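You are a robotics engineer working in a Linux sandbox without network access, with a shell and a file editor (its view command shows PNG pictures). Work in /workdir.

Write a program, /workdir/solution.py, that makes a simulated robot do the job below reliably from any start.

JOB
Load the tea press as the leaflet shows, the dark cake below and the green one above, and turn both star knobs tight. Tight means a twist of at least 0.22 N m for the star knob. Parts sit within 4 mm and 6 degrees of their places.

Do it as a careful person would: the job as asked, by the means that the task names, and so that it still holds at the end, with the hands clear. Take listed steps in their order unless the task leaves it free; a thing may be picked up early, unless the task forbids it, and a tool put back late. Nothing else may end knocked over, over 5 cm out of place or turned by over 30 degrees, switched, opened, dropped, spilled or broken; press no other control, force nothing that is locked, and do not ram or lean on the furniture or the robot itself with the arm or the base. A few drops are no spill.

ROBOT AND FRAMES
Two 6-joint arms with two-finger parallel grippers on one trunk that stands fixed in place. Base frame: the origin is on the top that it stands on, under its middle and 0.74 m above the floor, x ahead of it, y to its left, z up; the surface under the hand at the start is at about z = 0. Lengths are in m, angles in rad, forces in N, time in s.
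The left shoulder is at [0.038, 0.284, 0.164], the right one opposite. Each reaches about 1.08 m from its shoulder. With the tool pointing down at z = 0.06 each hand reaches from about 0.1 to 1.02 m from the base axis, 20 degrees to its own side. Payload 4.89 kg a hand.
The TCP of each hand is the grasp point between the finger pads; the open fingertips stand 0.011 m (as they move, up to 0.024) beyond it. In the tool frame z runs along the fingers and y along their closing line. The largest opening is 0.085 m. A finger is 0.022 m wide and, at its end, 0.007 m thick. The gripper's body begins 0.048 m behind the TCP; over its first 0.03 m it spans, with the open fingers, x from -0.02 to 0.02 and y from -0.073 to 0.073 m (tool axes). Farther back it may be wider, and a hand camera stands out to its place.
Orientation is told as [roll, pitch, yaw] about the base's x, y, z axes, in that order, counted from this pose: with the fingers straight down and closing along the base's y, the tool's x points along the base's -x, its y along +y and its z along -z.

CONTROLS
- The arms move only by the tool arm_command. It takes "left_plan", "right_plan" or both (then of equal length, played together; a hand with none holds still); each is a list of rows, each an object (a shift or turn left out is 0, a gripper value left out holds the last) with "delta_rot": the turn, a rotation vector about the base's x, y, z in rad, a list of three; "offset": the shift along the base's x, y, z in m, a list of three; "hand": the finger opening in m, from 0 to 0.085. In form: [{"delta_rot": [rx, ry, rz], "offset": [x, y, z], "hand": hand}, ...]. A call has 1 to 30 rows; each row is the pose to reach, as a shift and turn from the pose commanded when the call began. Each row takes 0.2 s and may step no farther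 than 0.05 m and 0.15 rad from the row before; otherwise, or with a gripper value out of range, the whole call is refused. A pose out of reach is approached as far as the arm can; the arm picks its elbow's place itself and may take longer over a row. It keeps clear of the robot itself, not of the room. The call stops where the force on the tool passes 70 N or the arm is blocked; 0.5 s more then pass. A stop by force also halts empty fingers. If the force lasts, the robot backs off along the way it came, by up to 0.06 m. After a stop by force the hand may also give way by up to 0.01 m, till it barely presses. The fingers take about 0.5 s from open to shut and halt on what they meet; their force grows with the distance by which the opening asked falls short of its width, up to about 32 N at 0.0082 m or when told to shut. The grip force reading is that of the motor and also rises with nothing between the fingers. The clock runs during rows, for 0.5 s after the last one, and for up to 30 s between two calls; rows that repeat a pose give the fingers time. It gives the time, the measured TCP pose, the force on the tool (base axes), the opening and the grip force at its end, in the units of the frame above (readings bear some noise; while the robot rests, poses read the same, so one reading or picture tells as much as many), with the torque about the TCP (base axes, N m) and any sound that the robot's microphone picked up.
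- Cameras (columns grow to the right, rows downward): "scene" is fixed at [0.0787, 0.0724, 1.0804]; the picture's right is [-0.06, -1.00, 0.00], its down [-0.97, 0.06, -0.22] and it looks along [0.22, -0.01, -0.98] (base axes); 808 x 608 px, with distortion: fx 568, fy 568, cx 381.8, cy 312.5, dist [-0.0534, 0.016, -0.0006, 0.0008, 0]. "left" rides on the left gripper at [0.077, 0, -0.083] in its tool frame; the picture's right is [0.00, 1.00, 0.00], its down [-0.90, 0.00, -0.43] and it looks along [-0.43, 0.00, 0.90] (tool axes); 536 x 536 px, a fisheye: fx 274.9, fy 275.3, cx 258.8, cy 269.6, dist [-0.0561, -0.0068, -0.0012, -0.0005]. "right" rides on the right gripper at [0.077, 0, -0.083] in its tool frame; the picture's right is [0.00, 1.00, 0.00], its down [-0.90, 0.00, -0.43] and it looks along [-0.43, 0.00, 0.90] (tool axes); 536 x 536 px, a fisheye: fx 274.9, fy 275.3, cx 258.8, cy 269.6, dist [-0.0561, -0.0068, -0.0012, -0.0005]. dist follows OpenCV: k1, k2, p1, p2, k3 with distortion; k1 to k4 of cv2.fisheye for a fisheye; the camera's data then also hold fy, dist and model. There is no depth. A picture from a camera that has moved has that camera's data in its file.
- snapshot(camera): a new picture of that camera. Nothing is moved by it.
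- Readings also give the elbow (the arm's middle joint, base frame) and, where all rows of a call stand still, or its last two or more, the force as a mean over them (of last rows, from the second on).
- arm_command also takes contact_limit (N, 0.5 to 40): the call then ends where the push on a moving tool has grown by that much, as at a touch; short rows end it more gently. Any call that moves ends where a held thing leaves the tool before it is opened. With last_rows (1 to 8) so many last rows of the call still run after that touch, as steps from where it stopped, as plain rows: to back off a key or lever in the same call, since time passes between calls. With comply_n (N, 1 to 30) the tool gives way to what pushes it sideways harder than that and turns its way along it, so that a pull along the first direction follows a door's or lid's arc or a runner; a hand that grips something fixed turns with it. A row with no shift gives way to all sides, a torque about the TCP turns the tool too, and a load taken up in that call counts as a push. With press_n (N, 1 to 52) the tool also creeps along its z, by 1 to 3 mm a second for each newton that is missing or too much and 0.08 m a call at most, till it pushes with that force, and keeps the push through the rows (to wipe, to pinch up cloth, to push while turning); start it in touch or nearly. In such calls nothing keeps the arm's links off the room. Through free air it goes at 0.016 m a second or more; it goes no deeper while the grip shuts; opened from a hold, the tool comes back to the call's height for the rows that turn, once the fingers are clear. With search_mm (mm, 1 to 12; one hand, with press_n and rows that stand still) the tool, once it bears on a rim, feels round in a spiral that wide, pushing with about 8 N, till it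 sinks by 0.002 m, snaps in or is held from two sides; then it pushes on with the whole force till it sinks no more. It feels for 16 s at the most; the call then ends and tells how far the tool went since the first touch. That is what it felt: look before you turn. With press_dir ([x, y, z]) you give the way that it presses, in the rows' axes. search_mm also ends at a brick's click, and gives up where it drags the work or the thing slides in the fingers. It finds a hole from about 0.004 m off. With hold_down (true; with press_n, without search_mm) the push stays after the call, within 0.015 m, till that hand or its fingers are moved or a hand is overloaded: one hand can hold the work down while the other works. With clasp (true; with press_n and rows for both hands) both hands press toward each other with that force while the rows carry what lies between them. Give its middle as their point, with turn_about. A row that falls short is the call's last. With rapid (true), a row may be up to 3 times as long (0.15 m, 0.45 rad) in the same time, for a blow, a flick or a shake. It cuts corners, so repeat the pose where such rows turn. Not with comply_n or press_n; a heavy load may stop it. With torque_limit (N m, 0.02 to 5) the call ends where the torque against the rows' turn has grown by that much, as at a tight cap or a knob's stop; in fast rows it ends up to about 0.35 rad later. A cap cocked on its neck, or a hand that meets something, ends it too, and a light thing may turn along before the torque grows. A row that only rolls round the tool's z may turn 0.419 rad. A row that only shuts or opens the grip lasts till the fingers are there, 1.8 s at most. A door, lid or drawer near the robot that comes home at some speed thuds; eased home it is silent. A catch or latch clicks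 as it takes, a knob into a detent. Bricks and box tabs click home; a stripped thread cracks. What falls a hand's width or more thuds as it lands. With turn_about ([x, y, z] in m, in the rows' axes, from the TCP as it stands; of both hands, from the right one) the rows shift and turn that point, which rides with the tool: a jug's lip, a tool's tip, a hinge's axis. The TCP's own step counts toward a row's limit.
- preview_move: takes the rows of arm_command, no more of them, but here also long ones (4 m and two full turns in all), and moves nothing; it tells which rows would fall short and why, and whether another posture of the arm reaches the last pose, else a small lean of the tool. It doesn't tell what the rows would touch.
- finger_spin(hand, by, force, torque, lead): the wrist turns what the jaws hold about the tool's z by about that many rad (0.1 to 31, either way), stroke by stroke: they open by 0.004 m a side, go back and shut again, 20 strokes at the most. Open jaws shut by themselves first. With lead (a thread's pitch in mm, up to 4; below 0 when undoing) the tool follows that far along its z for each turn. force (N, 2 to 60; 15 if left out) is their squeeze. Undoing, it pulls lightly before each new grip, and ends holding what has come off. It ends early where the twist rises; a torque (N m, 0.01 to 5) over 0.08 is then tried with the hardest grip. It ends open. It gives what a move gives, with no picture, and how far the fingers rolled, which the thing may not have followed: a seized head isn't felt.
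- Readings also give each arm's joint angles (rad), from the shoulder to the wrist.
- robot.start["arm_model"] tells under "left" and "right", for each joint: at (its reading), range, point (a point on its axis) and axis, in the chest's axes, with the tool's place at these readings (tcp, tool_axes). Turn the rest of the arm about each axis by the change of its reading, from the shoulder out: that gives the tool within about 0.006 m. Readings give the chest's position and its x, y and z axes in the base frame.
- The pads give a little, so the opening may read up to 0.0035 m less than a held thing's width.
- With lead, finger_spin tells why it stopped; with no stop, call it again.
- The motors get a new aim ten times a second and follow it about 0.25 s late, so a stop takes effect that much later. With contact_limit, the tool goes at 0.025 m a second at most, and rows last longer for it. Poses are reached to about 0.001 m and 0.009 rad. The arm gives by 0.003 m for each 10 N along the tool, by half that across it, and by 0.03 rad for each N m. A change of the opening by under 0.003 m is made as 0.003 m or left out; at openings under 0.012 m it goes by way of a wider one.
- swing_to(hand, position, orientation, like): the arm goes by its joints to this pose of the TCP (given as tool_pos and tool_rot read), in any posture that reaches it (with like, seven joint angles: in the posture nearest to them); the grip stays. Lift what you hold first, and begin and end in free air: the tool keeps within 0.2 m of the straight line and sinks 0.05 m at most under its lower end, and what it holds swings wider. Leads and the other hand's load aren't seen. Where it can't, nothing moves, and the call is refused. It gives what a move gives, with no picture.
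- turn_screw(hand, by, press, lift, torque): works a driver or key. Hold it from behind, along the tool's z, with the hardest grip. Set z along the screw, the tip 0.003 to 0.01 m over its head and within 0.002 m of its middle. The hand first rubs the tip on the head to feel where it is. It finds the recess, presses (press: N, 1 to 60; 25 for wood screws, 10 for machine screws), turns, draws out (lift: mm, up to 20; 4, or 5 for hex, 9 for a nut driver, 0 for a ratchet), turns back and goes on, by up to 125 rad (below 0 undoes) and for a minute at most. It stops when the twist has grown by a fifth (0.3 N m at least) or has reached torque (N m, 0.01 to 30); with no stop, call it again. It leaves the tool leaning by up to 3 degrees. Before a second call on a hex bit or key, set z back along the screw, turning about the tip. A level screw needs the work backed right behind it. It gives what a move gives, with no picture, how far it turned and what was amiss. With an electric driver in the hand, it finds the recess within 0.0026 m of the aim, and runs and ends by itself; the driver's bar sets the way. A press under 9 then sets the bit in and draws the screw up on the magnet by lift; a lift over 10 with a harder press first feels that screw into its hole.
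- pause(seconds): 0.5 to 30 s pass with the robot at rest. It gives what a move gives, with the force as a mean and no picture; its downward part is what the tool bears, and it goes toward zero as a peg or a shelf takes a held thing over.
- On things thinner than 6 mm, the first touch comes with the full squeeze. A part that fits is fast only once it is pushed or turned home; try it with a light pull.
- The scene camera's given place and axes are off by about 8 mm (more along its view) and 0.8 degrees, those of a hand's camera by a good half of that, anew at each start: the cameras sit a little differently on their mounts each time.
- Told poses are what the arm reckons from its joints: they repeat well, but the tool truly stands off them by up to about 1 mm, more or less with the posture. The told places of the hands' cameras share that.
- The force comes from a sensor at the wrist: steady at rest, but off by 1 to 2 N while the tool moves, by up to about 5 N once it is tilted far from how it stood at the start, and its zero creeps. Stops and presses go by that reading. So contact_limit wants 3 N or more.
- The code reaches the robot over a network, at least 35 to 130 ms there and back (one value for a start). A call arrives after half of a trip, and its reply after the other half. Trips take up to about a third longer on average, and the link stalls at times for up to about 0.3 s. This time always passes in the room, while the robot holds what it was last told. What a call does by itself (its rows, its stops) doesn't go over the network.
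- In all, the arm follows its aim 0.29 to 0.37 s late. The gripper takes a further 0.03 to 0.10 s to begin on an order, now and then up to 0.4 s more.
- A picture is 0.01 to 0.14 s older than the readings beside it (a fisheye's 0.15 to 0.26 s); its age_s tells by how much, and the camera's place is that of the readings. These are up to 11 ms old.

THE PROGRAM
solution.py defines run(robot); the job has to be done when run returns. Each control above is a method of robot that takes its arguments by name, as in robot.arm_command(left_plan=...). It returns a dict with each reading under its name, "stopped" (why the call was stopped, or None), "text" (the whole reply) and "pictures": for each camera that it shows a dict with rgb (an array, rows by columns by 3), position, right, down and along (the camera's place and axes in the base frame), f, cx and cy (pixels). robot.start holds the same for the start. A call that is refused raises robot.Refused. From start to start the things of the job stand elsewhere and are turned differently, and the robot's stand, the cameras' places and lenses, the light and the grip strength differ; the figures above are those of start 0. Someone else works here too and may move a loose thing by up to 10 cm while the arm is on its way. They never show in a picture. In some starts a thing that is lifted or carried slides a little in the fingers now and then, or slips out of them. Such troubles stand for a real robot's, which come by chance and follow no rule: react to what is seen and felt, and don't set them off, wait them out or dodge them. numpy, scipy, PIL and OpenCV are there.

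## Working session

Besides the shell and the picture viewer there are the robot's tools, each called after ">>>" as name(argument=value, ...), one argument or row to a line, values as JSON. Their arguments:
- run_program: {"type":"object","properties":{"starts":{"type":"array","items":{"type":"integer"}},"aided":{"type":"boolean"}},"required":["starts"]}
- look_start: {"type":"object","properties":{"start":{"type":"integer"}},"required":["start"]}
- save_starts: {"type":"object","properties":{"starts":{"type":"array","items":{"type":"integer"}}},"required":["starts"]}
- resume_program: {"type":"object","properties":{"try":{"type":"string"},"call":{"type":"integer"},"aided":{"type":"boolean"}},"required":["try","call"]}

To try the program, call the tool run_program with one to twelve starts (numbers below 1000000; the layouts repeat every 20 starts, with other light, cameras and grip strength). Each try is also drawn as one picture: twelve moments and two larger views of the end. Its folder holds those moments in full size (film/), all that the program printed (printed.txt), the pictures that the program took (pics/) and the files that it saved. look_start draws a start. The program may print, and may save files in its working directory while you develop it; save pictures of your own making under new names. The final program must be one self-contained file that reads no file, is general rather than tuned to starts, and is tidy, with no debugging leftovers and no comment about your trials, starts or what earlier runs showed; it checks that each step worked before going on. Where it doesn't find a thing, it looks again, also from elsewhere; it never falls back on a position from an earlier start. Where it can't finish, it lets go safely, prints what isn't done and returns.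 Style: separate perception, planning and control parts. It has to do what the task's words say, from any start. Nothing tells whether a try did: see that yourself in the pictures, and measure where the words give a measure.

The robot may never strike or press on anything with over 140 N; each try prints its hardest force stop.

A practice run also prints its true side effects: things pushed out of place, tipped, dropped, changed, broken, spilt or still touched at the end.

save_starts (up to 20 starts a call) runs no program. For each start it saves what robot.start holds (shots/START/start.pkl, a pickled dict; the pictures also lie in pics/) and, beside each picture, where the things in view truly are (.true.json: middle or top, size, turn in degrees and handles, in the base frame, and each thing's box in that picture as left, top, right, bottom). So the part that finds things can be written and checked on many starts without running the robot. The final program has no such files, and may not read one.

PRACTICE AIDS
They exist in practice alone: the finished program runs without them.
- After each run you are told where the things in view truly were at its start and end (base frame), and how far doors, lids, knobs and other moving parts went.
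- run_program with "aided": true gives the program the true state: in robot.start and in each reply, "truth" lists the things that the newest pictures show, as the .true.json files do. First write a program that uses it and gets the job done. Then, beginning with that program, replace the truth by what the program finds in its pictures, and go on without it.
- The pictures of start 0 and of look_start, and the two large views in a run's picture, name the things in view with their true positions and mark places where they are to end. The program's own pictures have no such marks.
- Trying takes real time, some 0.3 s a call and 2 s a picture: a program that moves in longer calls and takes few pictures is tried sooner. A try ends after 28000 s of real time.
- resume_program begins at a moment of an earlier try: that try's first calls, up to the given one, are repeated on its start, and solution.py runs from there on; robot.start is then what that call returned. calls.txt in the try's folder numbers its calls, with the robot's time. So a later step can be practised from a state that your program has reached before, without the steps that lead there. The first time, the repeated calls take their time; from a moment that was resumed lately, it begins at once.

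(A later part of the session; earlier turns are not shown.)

View /workdir/dev/sheet0.png

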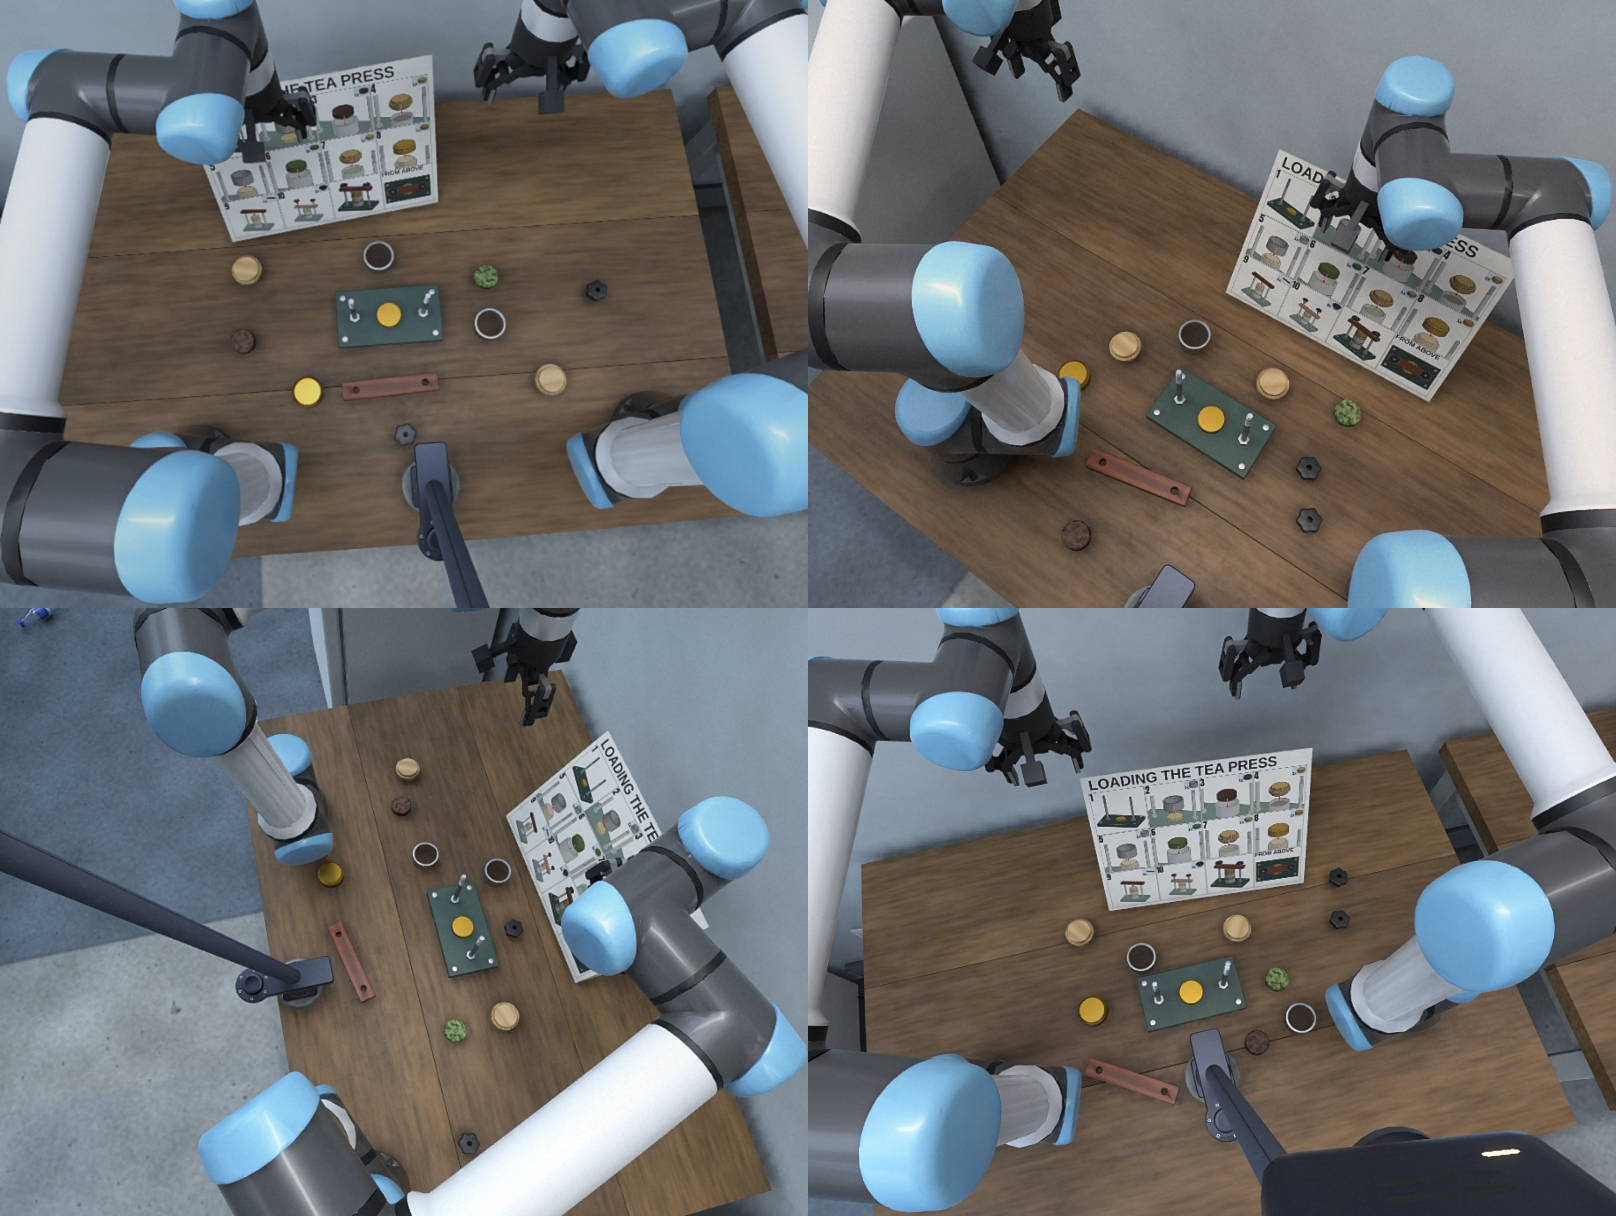

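View /workdir/dev/sheet1.png

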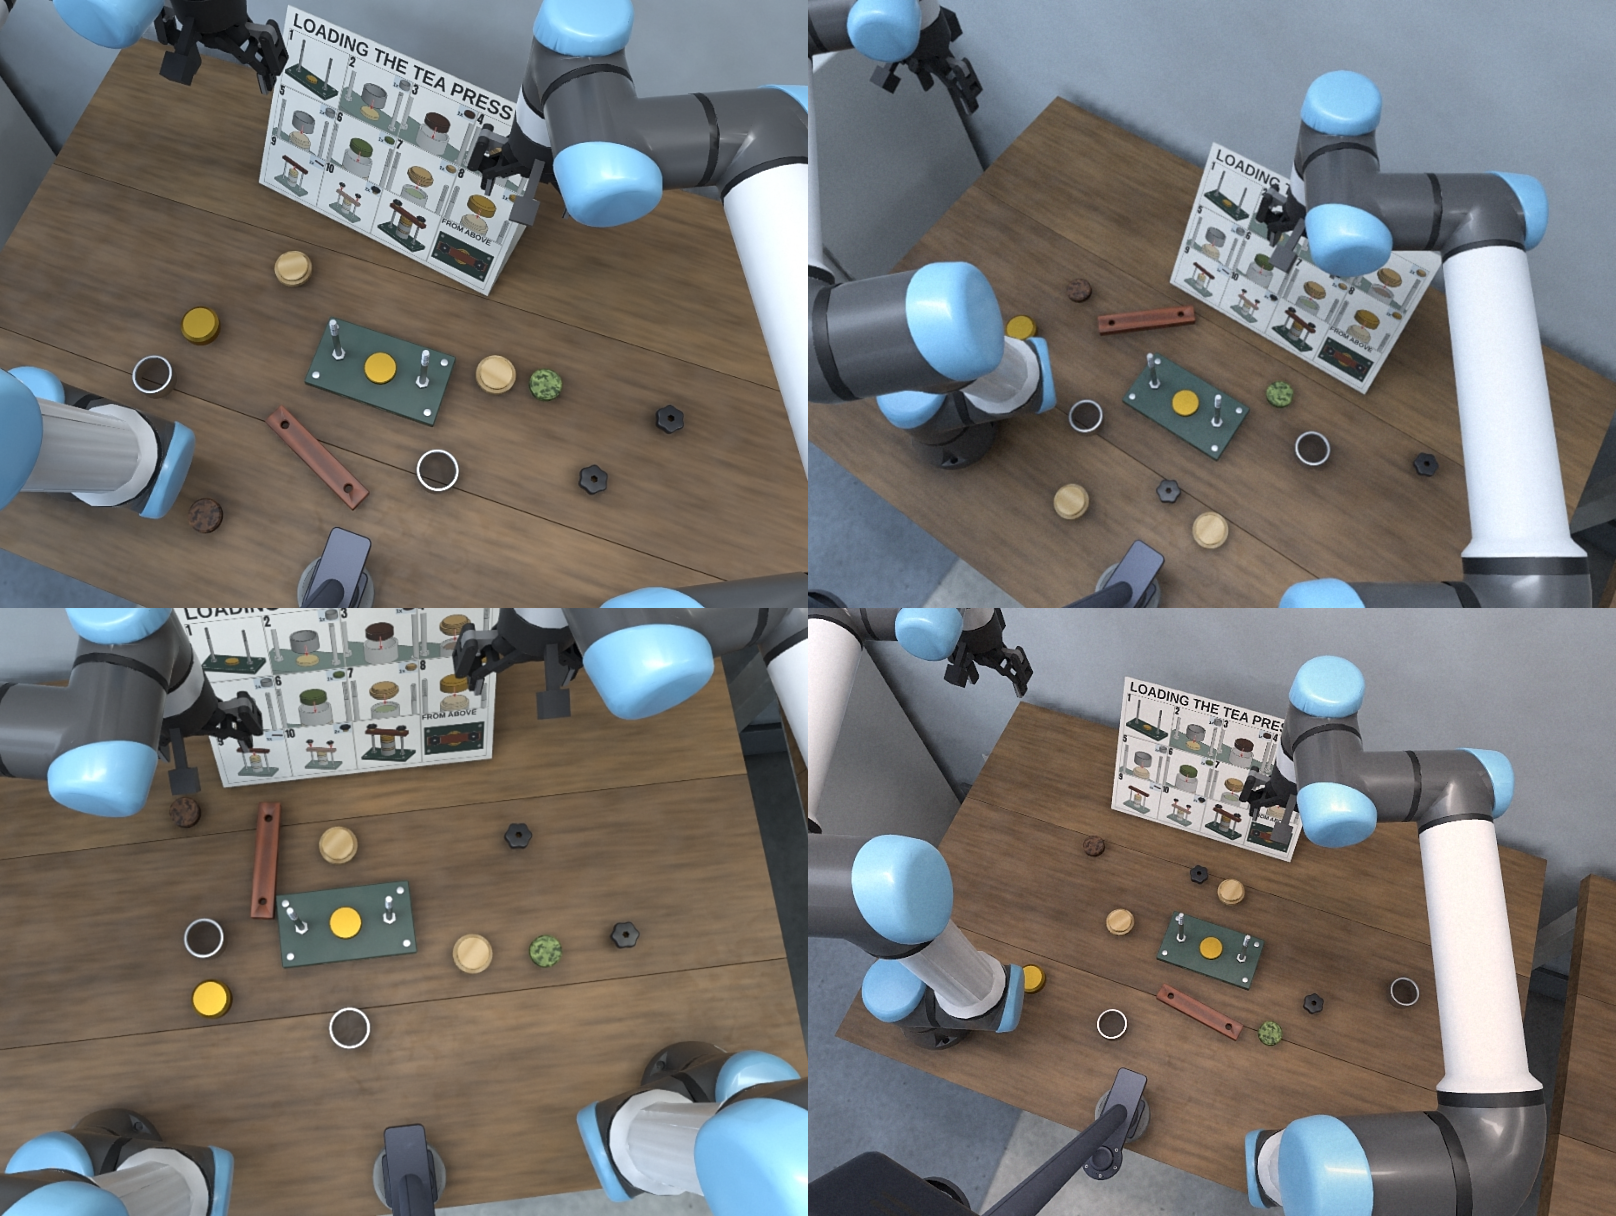

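View /workdir/dev/sheet2.png

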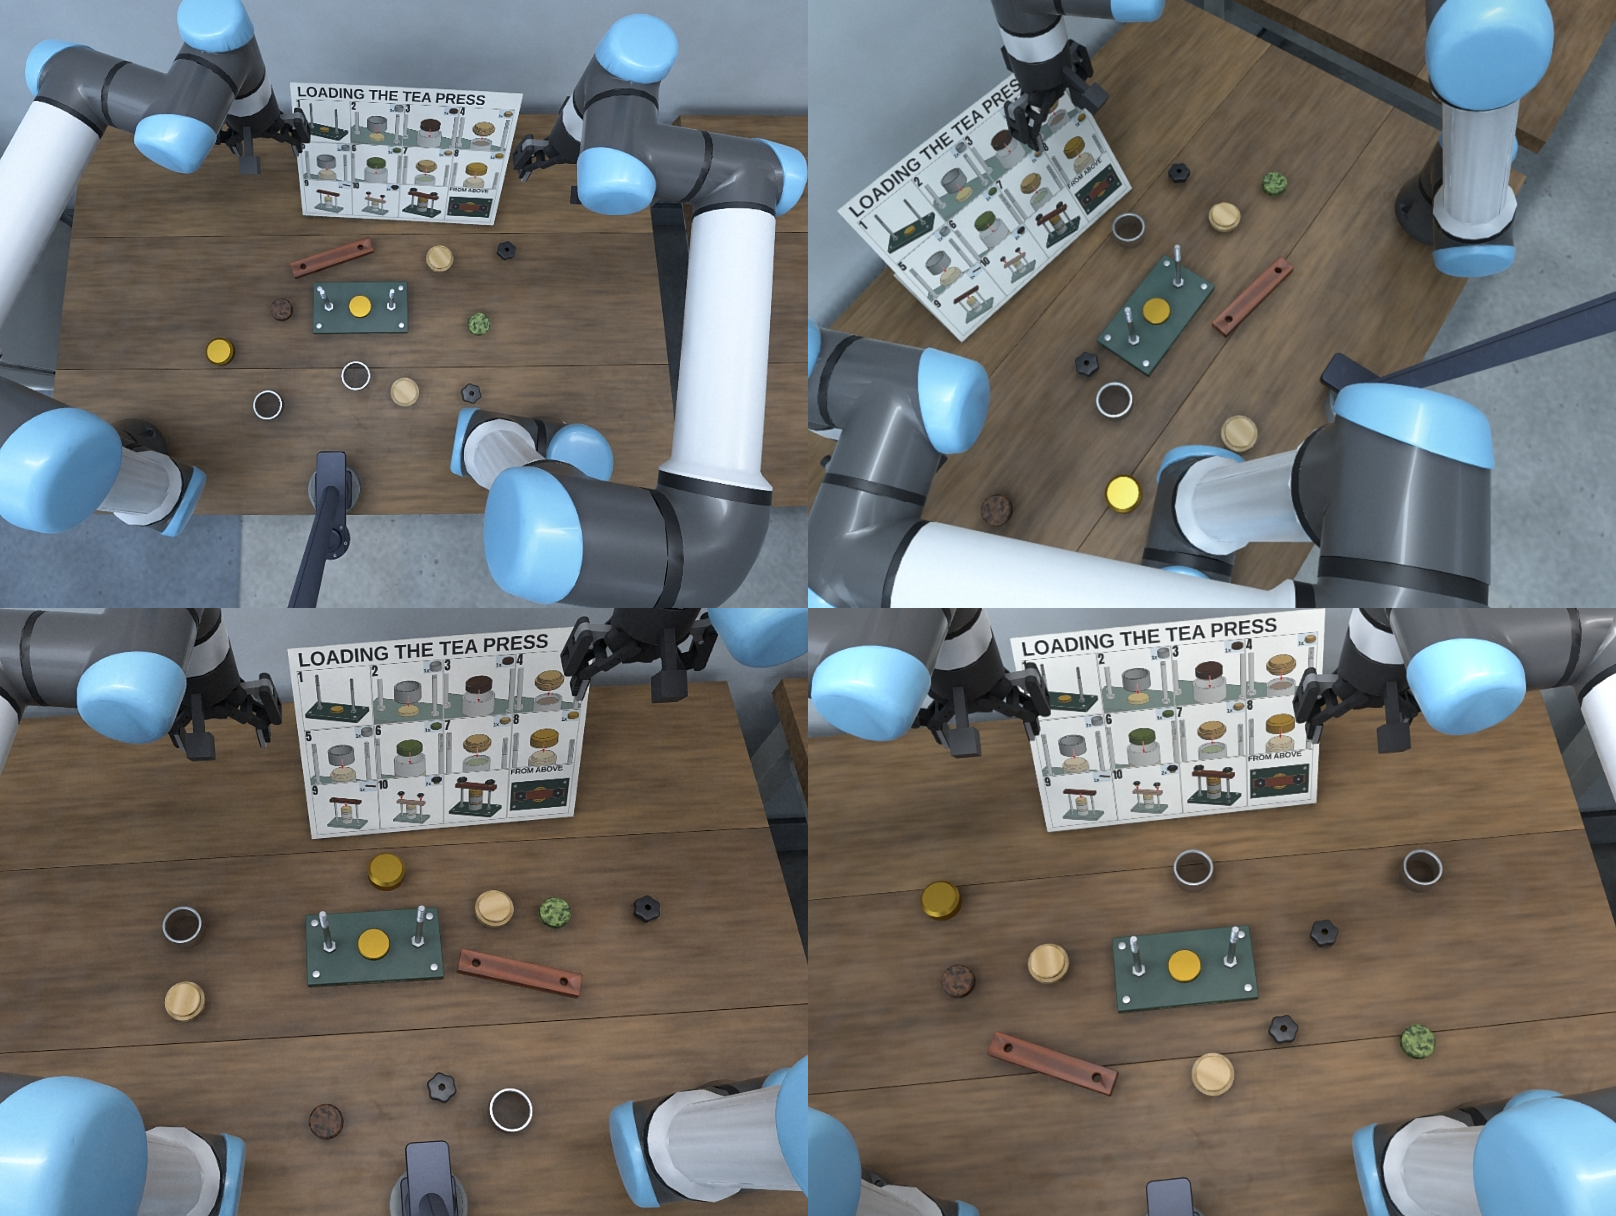

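View /workdir/dev/sheet3.png

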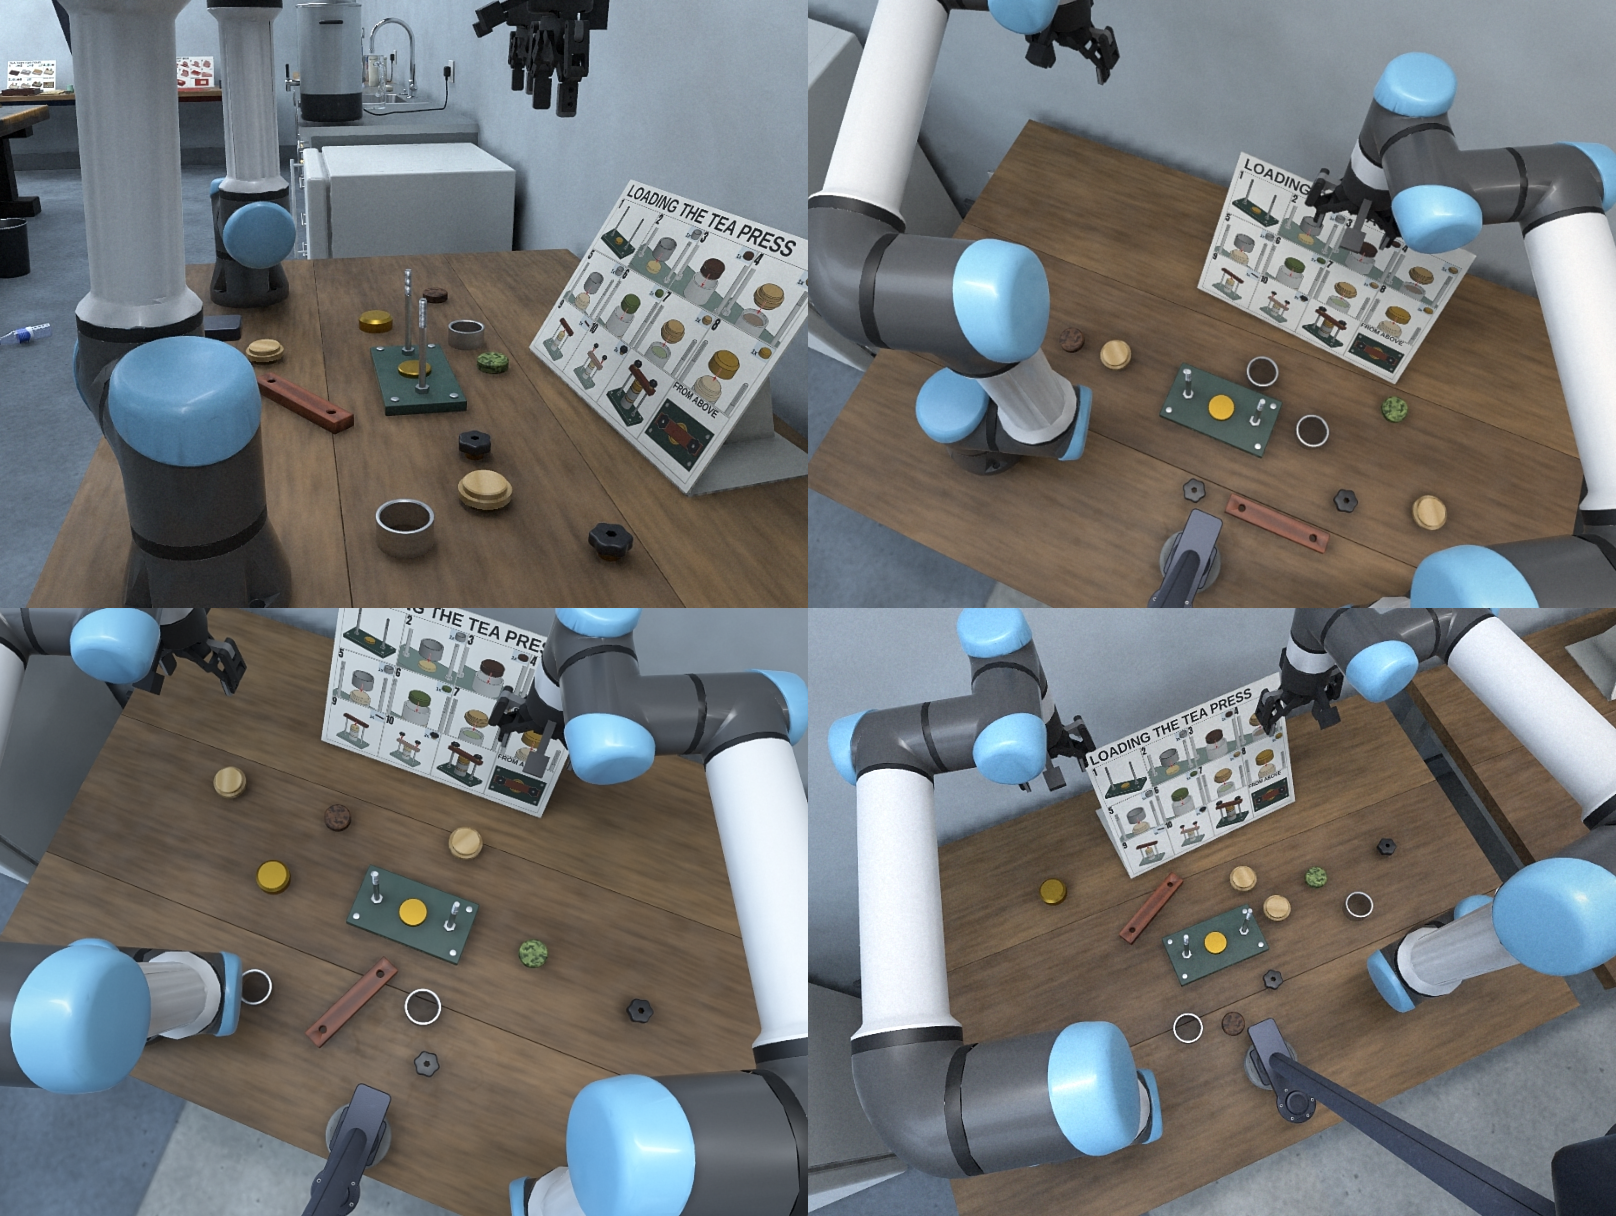

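View /workdir/dev/sheet4.png

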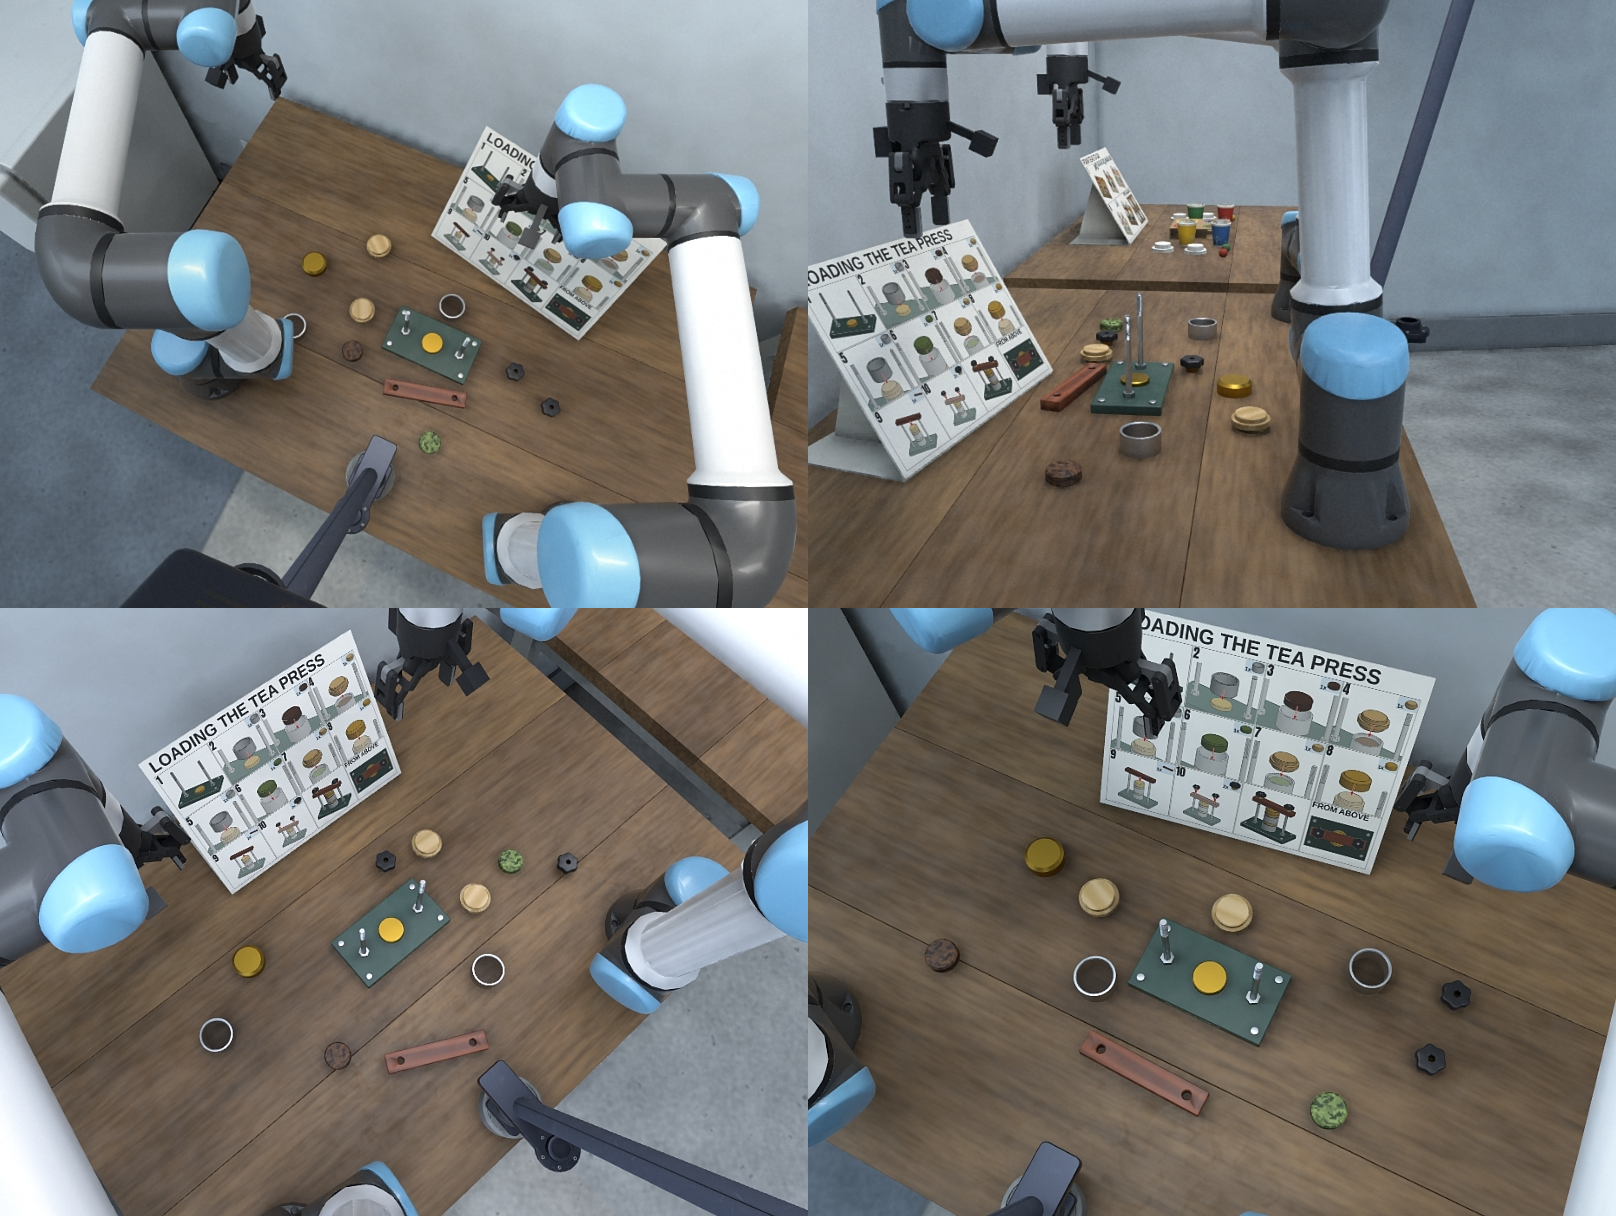

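```bash
cd /workdir; cat > dev/lib0.py <<'E'
import numpy as np, pickle, time
from scipy.spatial.transform import Rotation as Rot
R0=np.diag([-1.,1,-1])
def rot(rpy): return Rot.from_euler('xyz',rpy).as_matrix()
class Arm:
    def __init__(s,robot,side):
        s.r=robot; s.side=side
        s.p=np.array(robot.start[side+'_tool_pos'],float); s.R=rot(robot.start[side+'_tool_rot'])
        s.last=robot.start
    def rows(s,p,R,step=0.045,turn=0.14):
        d=np.array(p)-s.p; w=Rot.from_matrix(R@s.R.T).as_rotvec()
        n=int(max(1,np.ceil(np.linalg.norm(d)/step),np.ceil(np.linalg.norm(w)/turn)))
        return [dict(offset=(d*(i+1)/n).tolist(),delta_rot=(w*(i+1)/n).tolist()) for i in range(n)]
    def go(s,p,rpy=None,hand=None,step=0.045,hold=0,**kw):
        R=s.R if rpy is None else rot(rpy)
        rows=s.rows(p,R,step)
        rows+= [dict(rows[-1]) for _ in range(hold)]
        if hand is not None: rows[0]['hand']=hand
        o=s.r.arm_command(**{s.side+'_plan':rows},**kw)
        s.last=o
        if o['stopped']:
            print('STOP',o['stopped']); s.p=np.array(o[s.side+'_tool_pos']); s.R=rot(o[s.side+'_tool_rot'])
        else: s.p=np.array(p,float); s.R=R
        return o
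E
cat dev/lib0.py > solution.py; cat >> solution.py <<'E'
def run(robot):
    L=Arm(robot,'left'); R=Arm(robot,'right')
    out=[]
    def snap(c,tag):
        o=robot.snapshot(camera=c); out.append((tag,c,o)); return o
    t=time.time()
    o=R.go([0.35,-0.4,0.35]); print(o['text']); print(o.keys(), o['pictures'].keys(), time.time()-t)
    o=L.go([0.40,0.154,0.30],[0,-0.55,0])
    o=snap('left','leaf'); print(o['text'])
    for y in (0.27,0.154,0.04):
        for x,z in ((0.50,0.25),(0.46,0.16)):
            L.go([x,y,z],[0,-0.55,0]); snap('left','leaf')
    L.go([0.40,0.154,0.30],[0,-0.55,0])
    L.go([0.33,0.04,0.25],[0,0,0]); snap('left','press')
    L.go([0.33,0.04,0.18],[0,0,0]); snap('left','press')
    L.go([0.40,0.25,0.25],[0,0,0]); 
    L.go([0.426,0.32,0.06],[0,0,0]); snap('left','plunger')
    L.go([0.286,0.331,0.06],[0,0,0]); snap('left','cake')
    L.go([0.286,0.331,0.15],[0,0,0]);
    L.go([0.181,0.211,0.10],[0,0,0]); snap('left','cap')
    snap('scene','s')
    pickle.dump(out,open('out.pkl','wb'))
E
```

```text
(no output)
```

>>> run_program(
  starts=[0],
  aided=true,
)

```text
start 0: the program ran to its end; ended at 26 s after 29 calls; force stops 0; side effects: none; picture: runs/002_start0/film.png
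truly, at the start (base frame, m): mould ring middle [0.432, 0.061, 0.015], turned -159.0 degrees; dark tea cake middle [0.286, 0.331, 0.009], turned 177.0 degrees; plunger middle [0.426, 0.32, 0.012], turned -98.0 degrees; mould ring middle [0.283, -0.139, 0.015], turned 74.0 degrees; green tea cake middle [0.38, -0.145, 0.009], turned 70.0 degrees; plunger middle [0.17, -0.243, 0.012], turned 97.0 degrees; pressure cap middle [0.181, 0.211, 0.011], turned -104.0 degrees; yoke bar middle [0.18, 0.057, 0.009], turned -87.0 degrees; star knob middle [0.334, -0.355, 0.012], turned 138.0 degrees; star knob middle [0.09, 0.037, 0.012], turned 130.0 degrees; leaflet middle [0.613, 0.154, 0.133], turned -83.0 degrees
truly, at the end (base frame, m): mould ring middle [0.432, 0.061, 0.015], turned -159.0 degrees; dark tea cake middle [0.286, 0.331, 0.009], turned 177.0 degrees; plunger middle [0.426, 0.32, 0.012], turned -98.0 degrees; mould ring middle [0.283, -0.139, 0.015], turned 74.0 degrees; green tea cake middle [0.38, -0.145, 0.009], turned 70.0 degrees; plunger middle [0.17, -0.243, 0.012], turned 97.0 degrees; pressure cap middle [0.181, 0.211, 0.011], turned -104.0 degrees; yoke bar middle [0.18, 0.057, 0.009], turned -87.0 degrees; star knob middle [0.334, -0.355, 0.012], turned 138.0 degrees; star knob middle [0.09, 0.037, 0.012], turned 130.0 degrees; leaflet middle [0.613, 0.154, 0.133], turned -83.0 degrees
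clock: 2.3
left_tool_pos: [0.5203, 0.2114, 0.3436]
left_tool_rot: [0.0, 0.0, 0.002]
left_force: [0.1, 0.0, -0.1]
left_wrist_torque: [0.0, 0.01, 0.01]
left_opening: 0.0852
left_grip_force: 0.1
left_joint angles: [0.157, -0.01, 0.0, 1.59, 1.58, 1.571, 0.159]
left_elbow: [0.054, 0.4139, 0.5889]
right_tool_pos: [0.3492, -0.3996, 0.3496]
right_tool_rot: [0.003, -0.004, 0.0]
right_force: [0.1, 0.0, 0.0]
right_wrist_torque: [0.01, 0.03, 0.02]
right_opening: 0.0852
right_grip_force: 0.1
right_joint angles: [-0.414, -0.569, 0.0, 1.962, 1.393, 1.567, -0.414]
right_elbow: [-0.1469, -0.3219, 0.5221]
right joints allow a turn about the tool's z of: [3.316, -2.618]
chest position: [-0.0, 0.0, 0.1641]
chest axes: [[1.0, -0.0001, 0.0], [0.0001, 1.0, 0.0], [0.0, 0.0, 1.0]]
dict_keys(['stopped', 'text', 'clock', 'left_tool_pos', 'left_tool_rot', 'left_force', 'left_wrist_torque', 'left_opening', 'left_grip_force', 'left_joint angles', 'left_elbow', 'right_tool_pos', 'right_tool_rot', 'right_force', 'right_wrist_torque', 'right_opening', 'right_grip_force', 'right_joint angles', 'right_elbow', "right joints allow a turn about the tool's z of", 'chest position', 'chest axes', 'truth', 'pictures']) dict_keys([]) 3.1988959312438965
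taken
```

```bash
cd /workdir; ls runs/002_start0 runs/002_start0/pics runs/002_start0/film; cat runs/002_start0/calls.txt | cut -c1-200| head -8; python3 - <<'E'
import pickle,cv2,numpy as np
out=pickle.load(open('runs/002_start0/out.pkl','rb'))
print(out[0][2].keys())
print(out[0][2]['truth'])
ims=[cv2.rotate(o['pictures'][c]['rgb'][...,::-1],cv2.ROTATE_180) for t,c,o in out if c=='left']
cv2.imwrite('dev/a.png',np.vstack([np.hstack(ims[1:7:2]),np.hstack(ims[2:7:2])]))
cv2.imwrite('dev/b.png',np.vstack([np.hstack(ims[7:10]),np.hstack(ims[10:12]+ims[:1])]))
E
```

```text
runs/002_start0:
calls.txt
film
film.png
out.pkl
pics
printed.txt
solution.py

runs/002_start0/film:
00_0s.png
01_6s.png
02_6s.png
03_12s.png
04_12s.png
05_17s.png
06_17s.png
07_23s.png
08_23s.png
09_26s.png
10_26s.png
11_26s.png

runs/002_start0/pics:
000_left.json
000_left.png
000_right.json
000_right.png
000_scene.json
000_scene.png
003_left.json
003_left.png
006_left.json
006_left.png
008_left.json
008_left.png
010_left.json
010_left.png
012_left.json
012_left.png
015_left.json
015_left.png
017_left.json
017_left.png
020_left.json
020_left.png
023_left.json
023_left.png
026_left.json
026_left.png
029_left.json
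029_left.png
032_left.json
032_left.png
033_scene.json
033_scene.png
1 2.3 s arm_command
2 4.0 s arm_command
3 4.0 s snapshot
4 5.5 s arm_command
5 5.6 s snapshot
6 7.0 s arm_command
7 7.1 s snapshot
8 8.6 s arm_command
dict_keys(['stopped', 'text', 'taken', 'truth', 'pictures'])
[{'name': 'mould ring', 'centre': [0.432, 0.061, 0.015], 'size': [0.058, 0.058, 0.03], 'yaw': -159.0, 'tilt': 0, 'foot_top_z': [0.0, 0.03]}, {'name': 'dark tea cake', 'centre': [0.286, 0.331, 0.009], 'size': [0.047, 0.047, 0.017], 'yaw': 177.0, 'tilt': 0, 'foot_top_z': [0.0, 0.017]}, {'name': 'plunger', 'centre': [0.426, 0.32, 0.012], 'size': [0.058, 0.058, 0.024], 'yaw': -98.0, 'tilt': 0, 'foot_top_z': [0.0, 0.024]}, {'name': 'mould ring', 'centre': [0.283, -0.139, 0.015], 'size': [0.058, 0.058, 0.03], 'yaw': 74.0, 'tilt': 0, 'foot_top_z': [0.0, 0.03]}, {'name': 'green tea cake', 'centre': [0.38, -0.145, 0.009], 'size': [0.047, 0.047, 0.017], 'yaw': 70.0, 'tilt': 0, 'foot_top_z': [0.0, 0.017]}, {'name': 'plunger', 'centre': [0.17, -0.243, 0.012], 'size': [0.058, 0.058, 0.024], 'yaw': 97.0, 'tilt': 0, 'foot_top_z': [0.0, 0.024]}, {'name': 'pressure cap', 'centre': [0.181, 0.211, 0.011], 'size': [0.058, 0.058, 0.022], 'yaw': -104.0, 'tilt': 0, 'foot_top_z': [0.0, 0.022]}, {'name': 'yoke bar', 'centre': [0.18, 0.057, 0.009], 'size': [0.18, 0.034, 0.018], 'yaw': -87.0, 'tilt': 0, 'foot_top_z': [0.0, 0.018]}, {'name': 'star knob', 'centre': [0.334, -0.355, 0.012], 'size': [0.041, 0.041, 0.024], 'yaw': 138.0, 'tilt': 0, 'foot_top_z': [0.0, 0.024]}, {'name': 'star knob', 'centre': [0.09, 0.037, 0.012], 'size': [0.041, 0.041, 0.024], 'yaw': 130.0, 'tilt': 0, 'foot_top_z': [0.0, 0.024]}, {'name': 'leaflet', 'centre': [0.613, 0.154, 0.133], 'size': [0.42, 0.193, 0.265], 'yaw': -83.0, 'tilt': 0, 'foot_top_z':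 [0.0, 0.265]}]
```

View /workdir/dev/a.png

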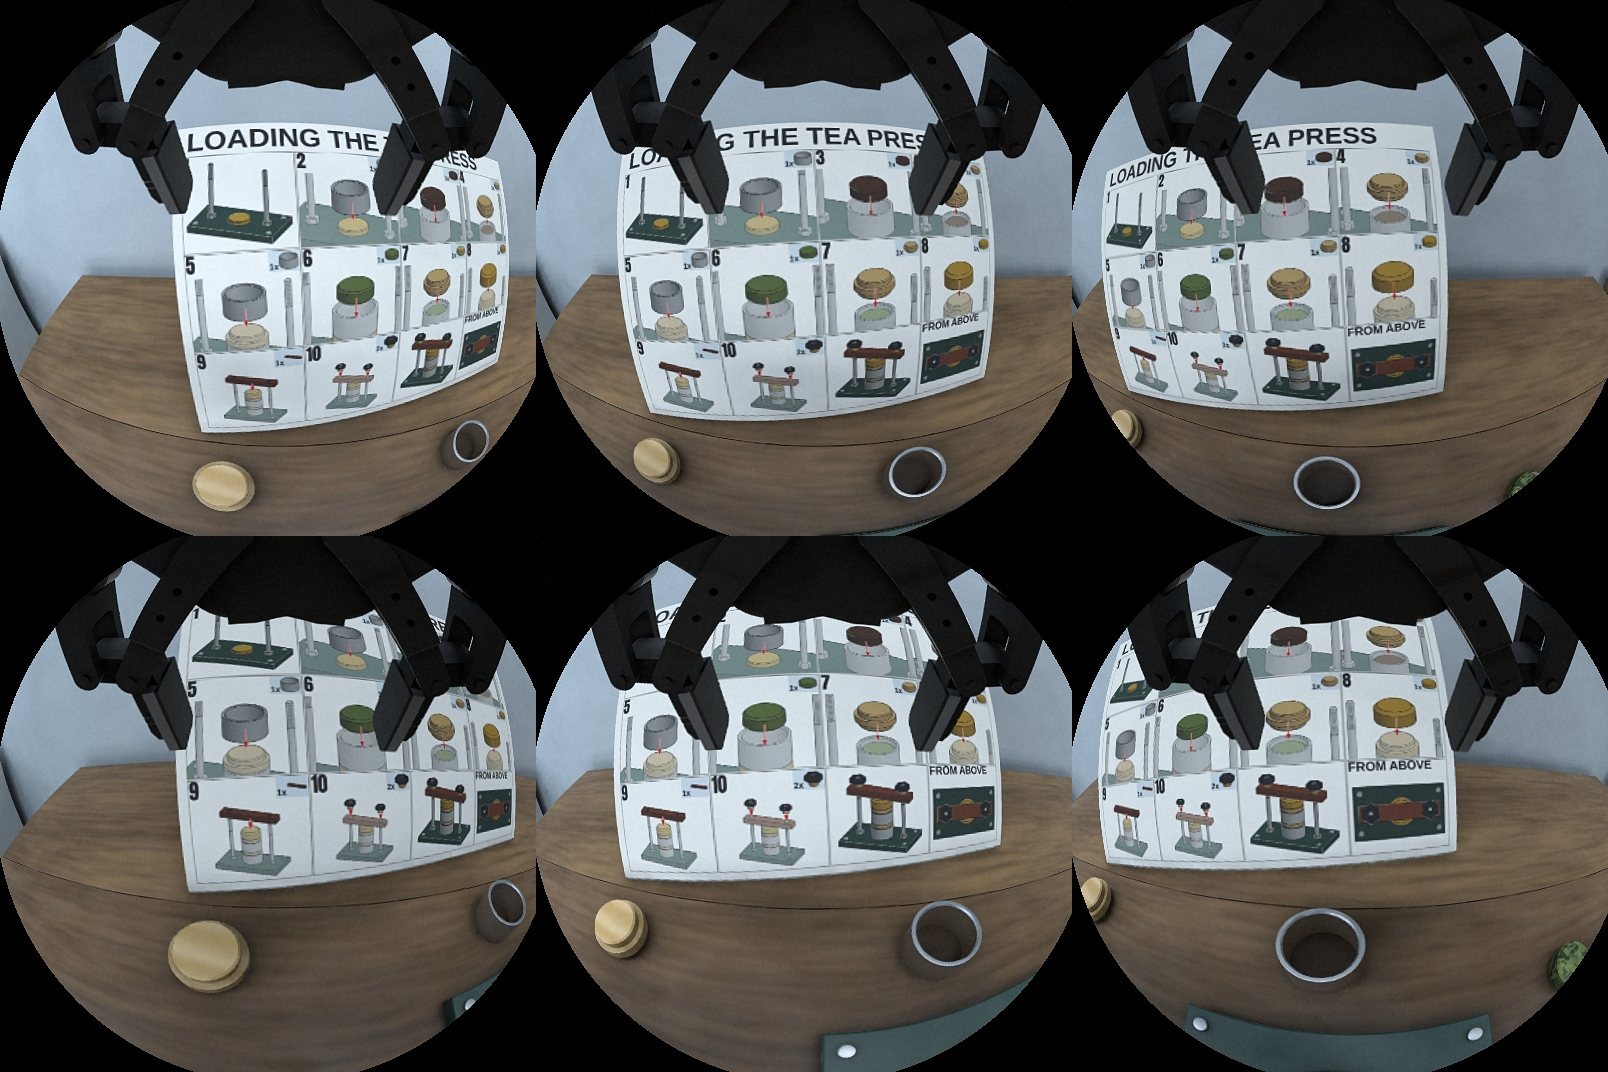

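View /workdir/dev/b.png

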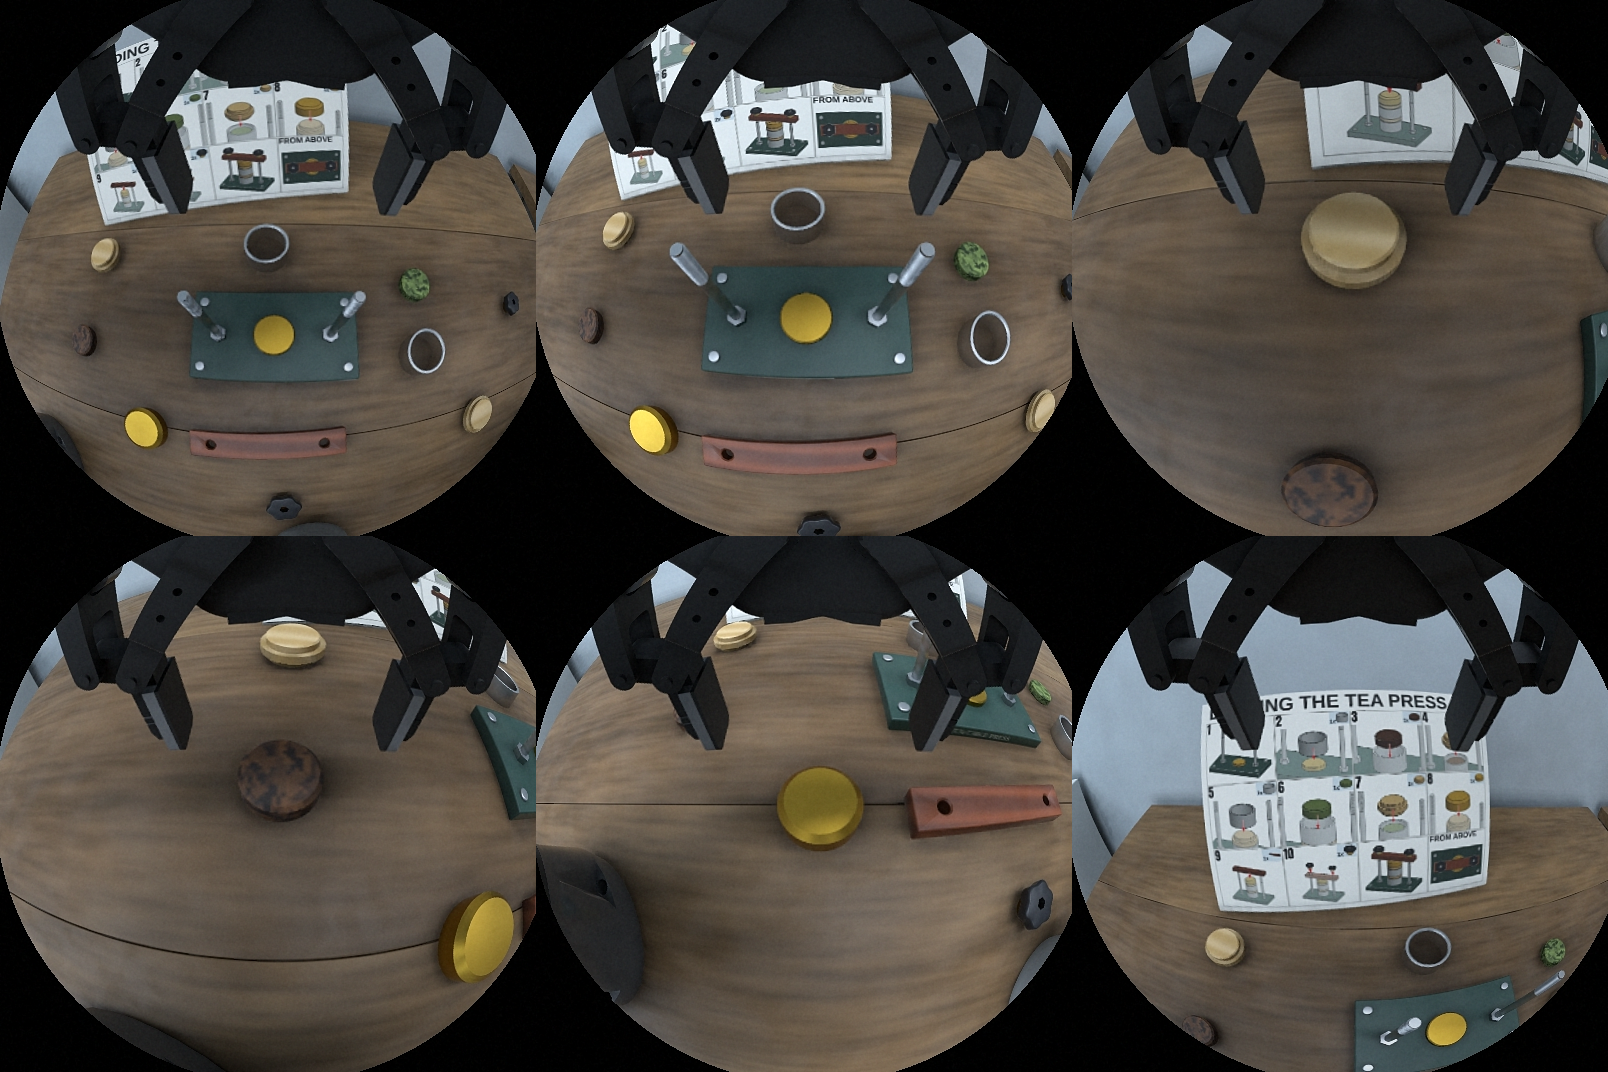

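```bash
cd /workdir; cat dev/lib0.py > solution.py; cat >> solution.py <<'E'
def run(robot):
    L=Arm(robot,'left'); R=Arm(robot,'right')
    out=[]
    def snap(c,tag):
        o=robot.snapshot(camera=c); o['arm']=(L if c=='left' else R).last; out.append((tag,c,o)); return o
    # side views: camera looks nearly level
    R.go([0.35,-0.45,0.35])
    L.go([0.35,0.3,0.30])
    L.go([0.36,0.32,0.12],[0,-0.7,0]); 
    L.go([0.42,0.32,0.075],[0,-0.7,0]); snap('left','plunger')
    L.go([0.36,0.32,0.15],[0,-0.7,0]); 
    L.go([0.46,0.20,0.17],[0,-0.7,0]); 
    for y in (0.27,0.18,0.09,0.0):
        L.go([0.535+ (0.15-y)*0.12,y,0.15],[0,-0.7,0]); snap('left','leaf')
    L.go([0.40,0.1,0.30],[0,0,0])
    L.go([0.35,0.4,0.30],[0,0,0])
    R.go([0.30,-0.355,0.15],[0,-0.7,0])
    R.go([0.335,-0.355,0.075],[0,-0.7,0]); snap('right','knob')
    R.go([0.30,-0.355,0.15],[0,0,0])
    R.go([0.385,-0.355,0.03],[0,0,0]); snap('right','knob')
    R.go([0.30,-0.355,0.25],[0,0,0])
    R.go([0.30,0.04,0.25],[0,0,0])
    R.go([0.32,-0.03,0.20],[0,0,0]); snap('right','rod')
    R.go([0.39,-0.03,0.18],[0,0,0]); snap('right','rod')
    R.go([0.20,0.04,0.25],[0,-0.6,0]);
    R.go([0.26,0.04,0.14],[0,-0.6,0]); snap('right','rods')
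    R.go([0.20,0.04,0.25],[0,0,0]);
    pickle.dump(out,open('out.pkl','wb'))
E
```

```text
(no output)
```

>>> run_program(
  starts=[0],
  aided=true,
)

```text
start 0: the program ran to its end; ended at 37 s after 33 calls; force stops 0; side effects: none; picture: runs/003_start0/film.png
truly, at the start (base frame, m): mould ring middle [0.432, 0.061, 0.015], turned -159.0 degrees; dark tea cake middle [0.286, 0.331, 0.009], turned 177.0 degrees; plunger middle [0.426, 0.32, 0.012], turned -98.0 degrees; mould ring middle [0.283, -0.139, 0.015], turned 74.0 degrees; green tea cake middle [0.38, -0.145, 0.009], turned 70.0 degrees; plunger middle [0.17, -0.243, 0.012], turned 97.0 degrees; pressure cap middle [0.181, 0.211, 0.011], turned -104.0 degrees; yoke bar middle [0.18, 0.057, 0.009], turned -87.0 degrees; star knob middle [0.334, -0.355, 0.012], turned 138.0 degrees; star knob middle [0.09, 0.037, 0.012], turned 130.0 degrees; leaflet middle [0.613, 0.154, 0.133], turned -83.0 degrees
truly, at the end (base frame, m): mould ring middle [0.432, 0.061, 0.015], turned -159.0 degrees; dark tea cake middle [0.286, 0.331, 0.009], turned 177.0 degrees; plunger middle [0.426, 0.32, 0.012], turned -98.0 degrees; mould ring middle [0.283, -0.139, 0.015], turned 74.0 degrees; green tea cake middle [0.38, -0.145, 0.009], turned 70.0 degrees; plunger middle [0.17, -0.243, 0.012], turned 97.0 degrees; pressure cap middle [0.181, 0.211, 0.011], turned -104.0 degrees; yoke bar middle [0.18, 0.057, 0.009], turned -87.0 degrees; star knob middle [0.334, -0.355, 0.012], turned 138.0 degrees; star knob middle [0.09, 0.037, 0.012], turned 130.0 degrees; leaflet middle [0.613, 0.154, 0.133], turned -83.0 degrees
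```

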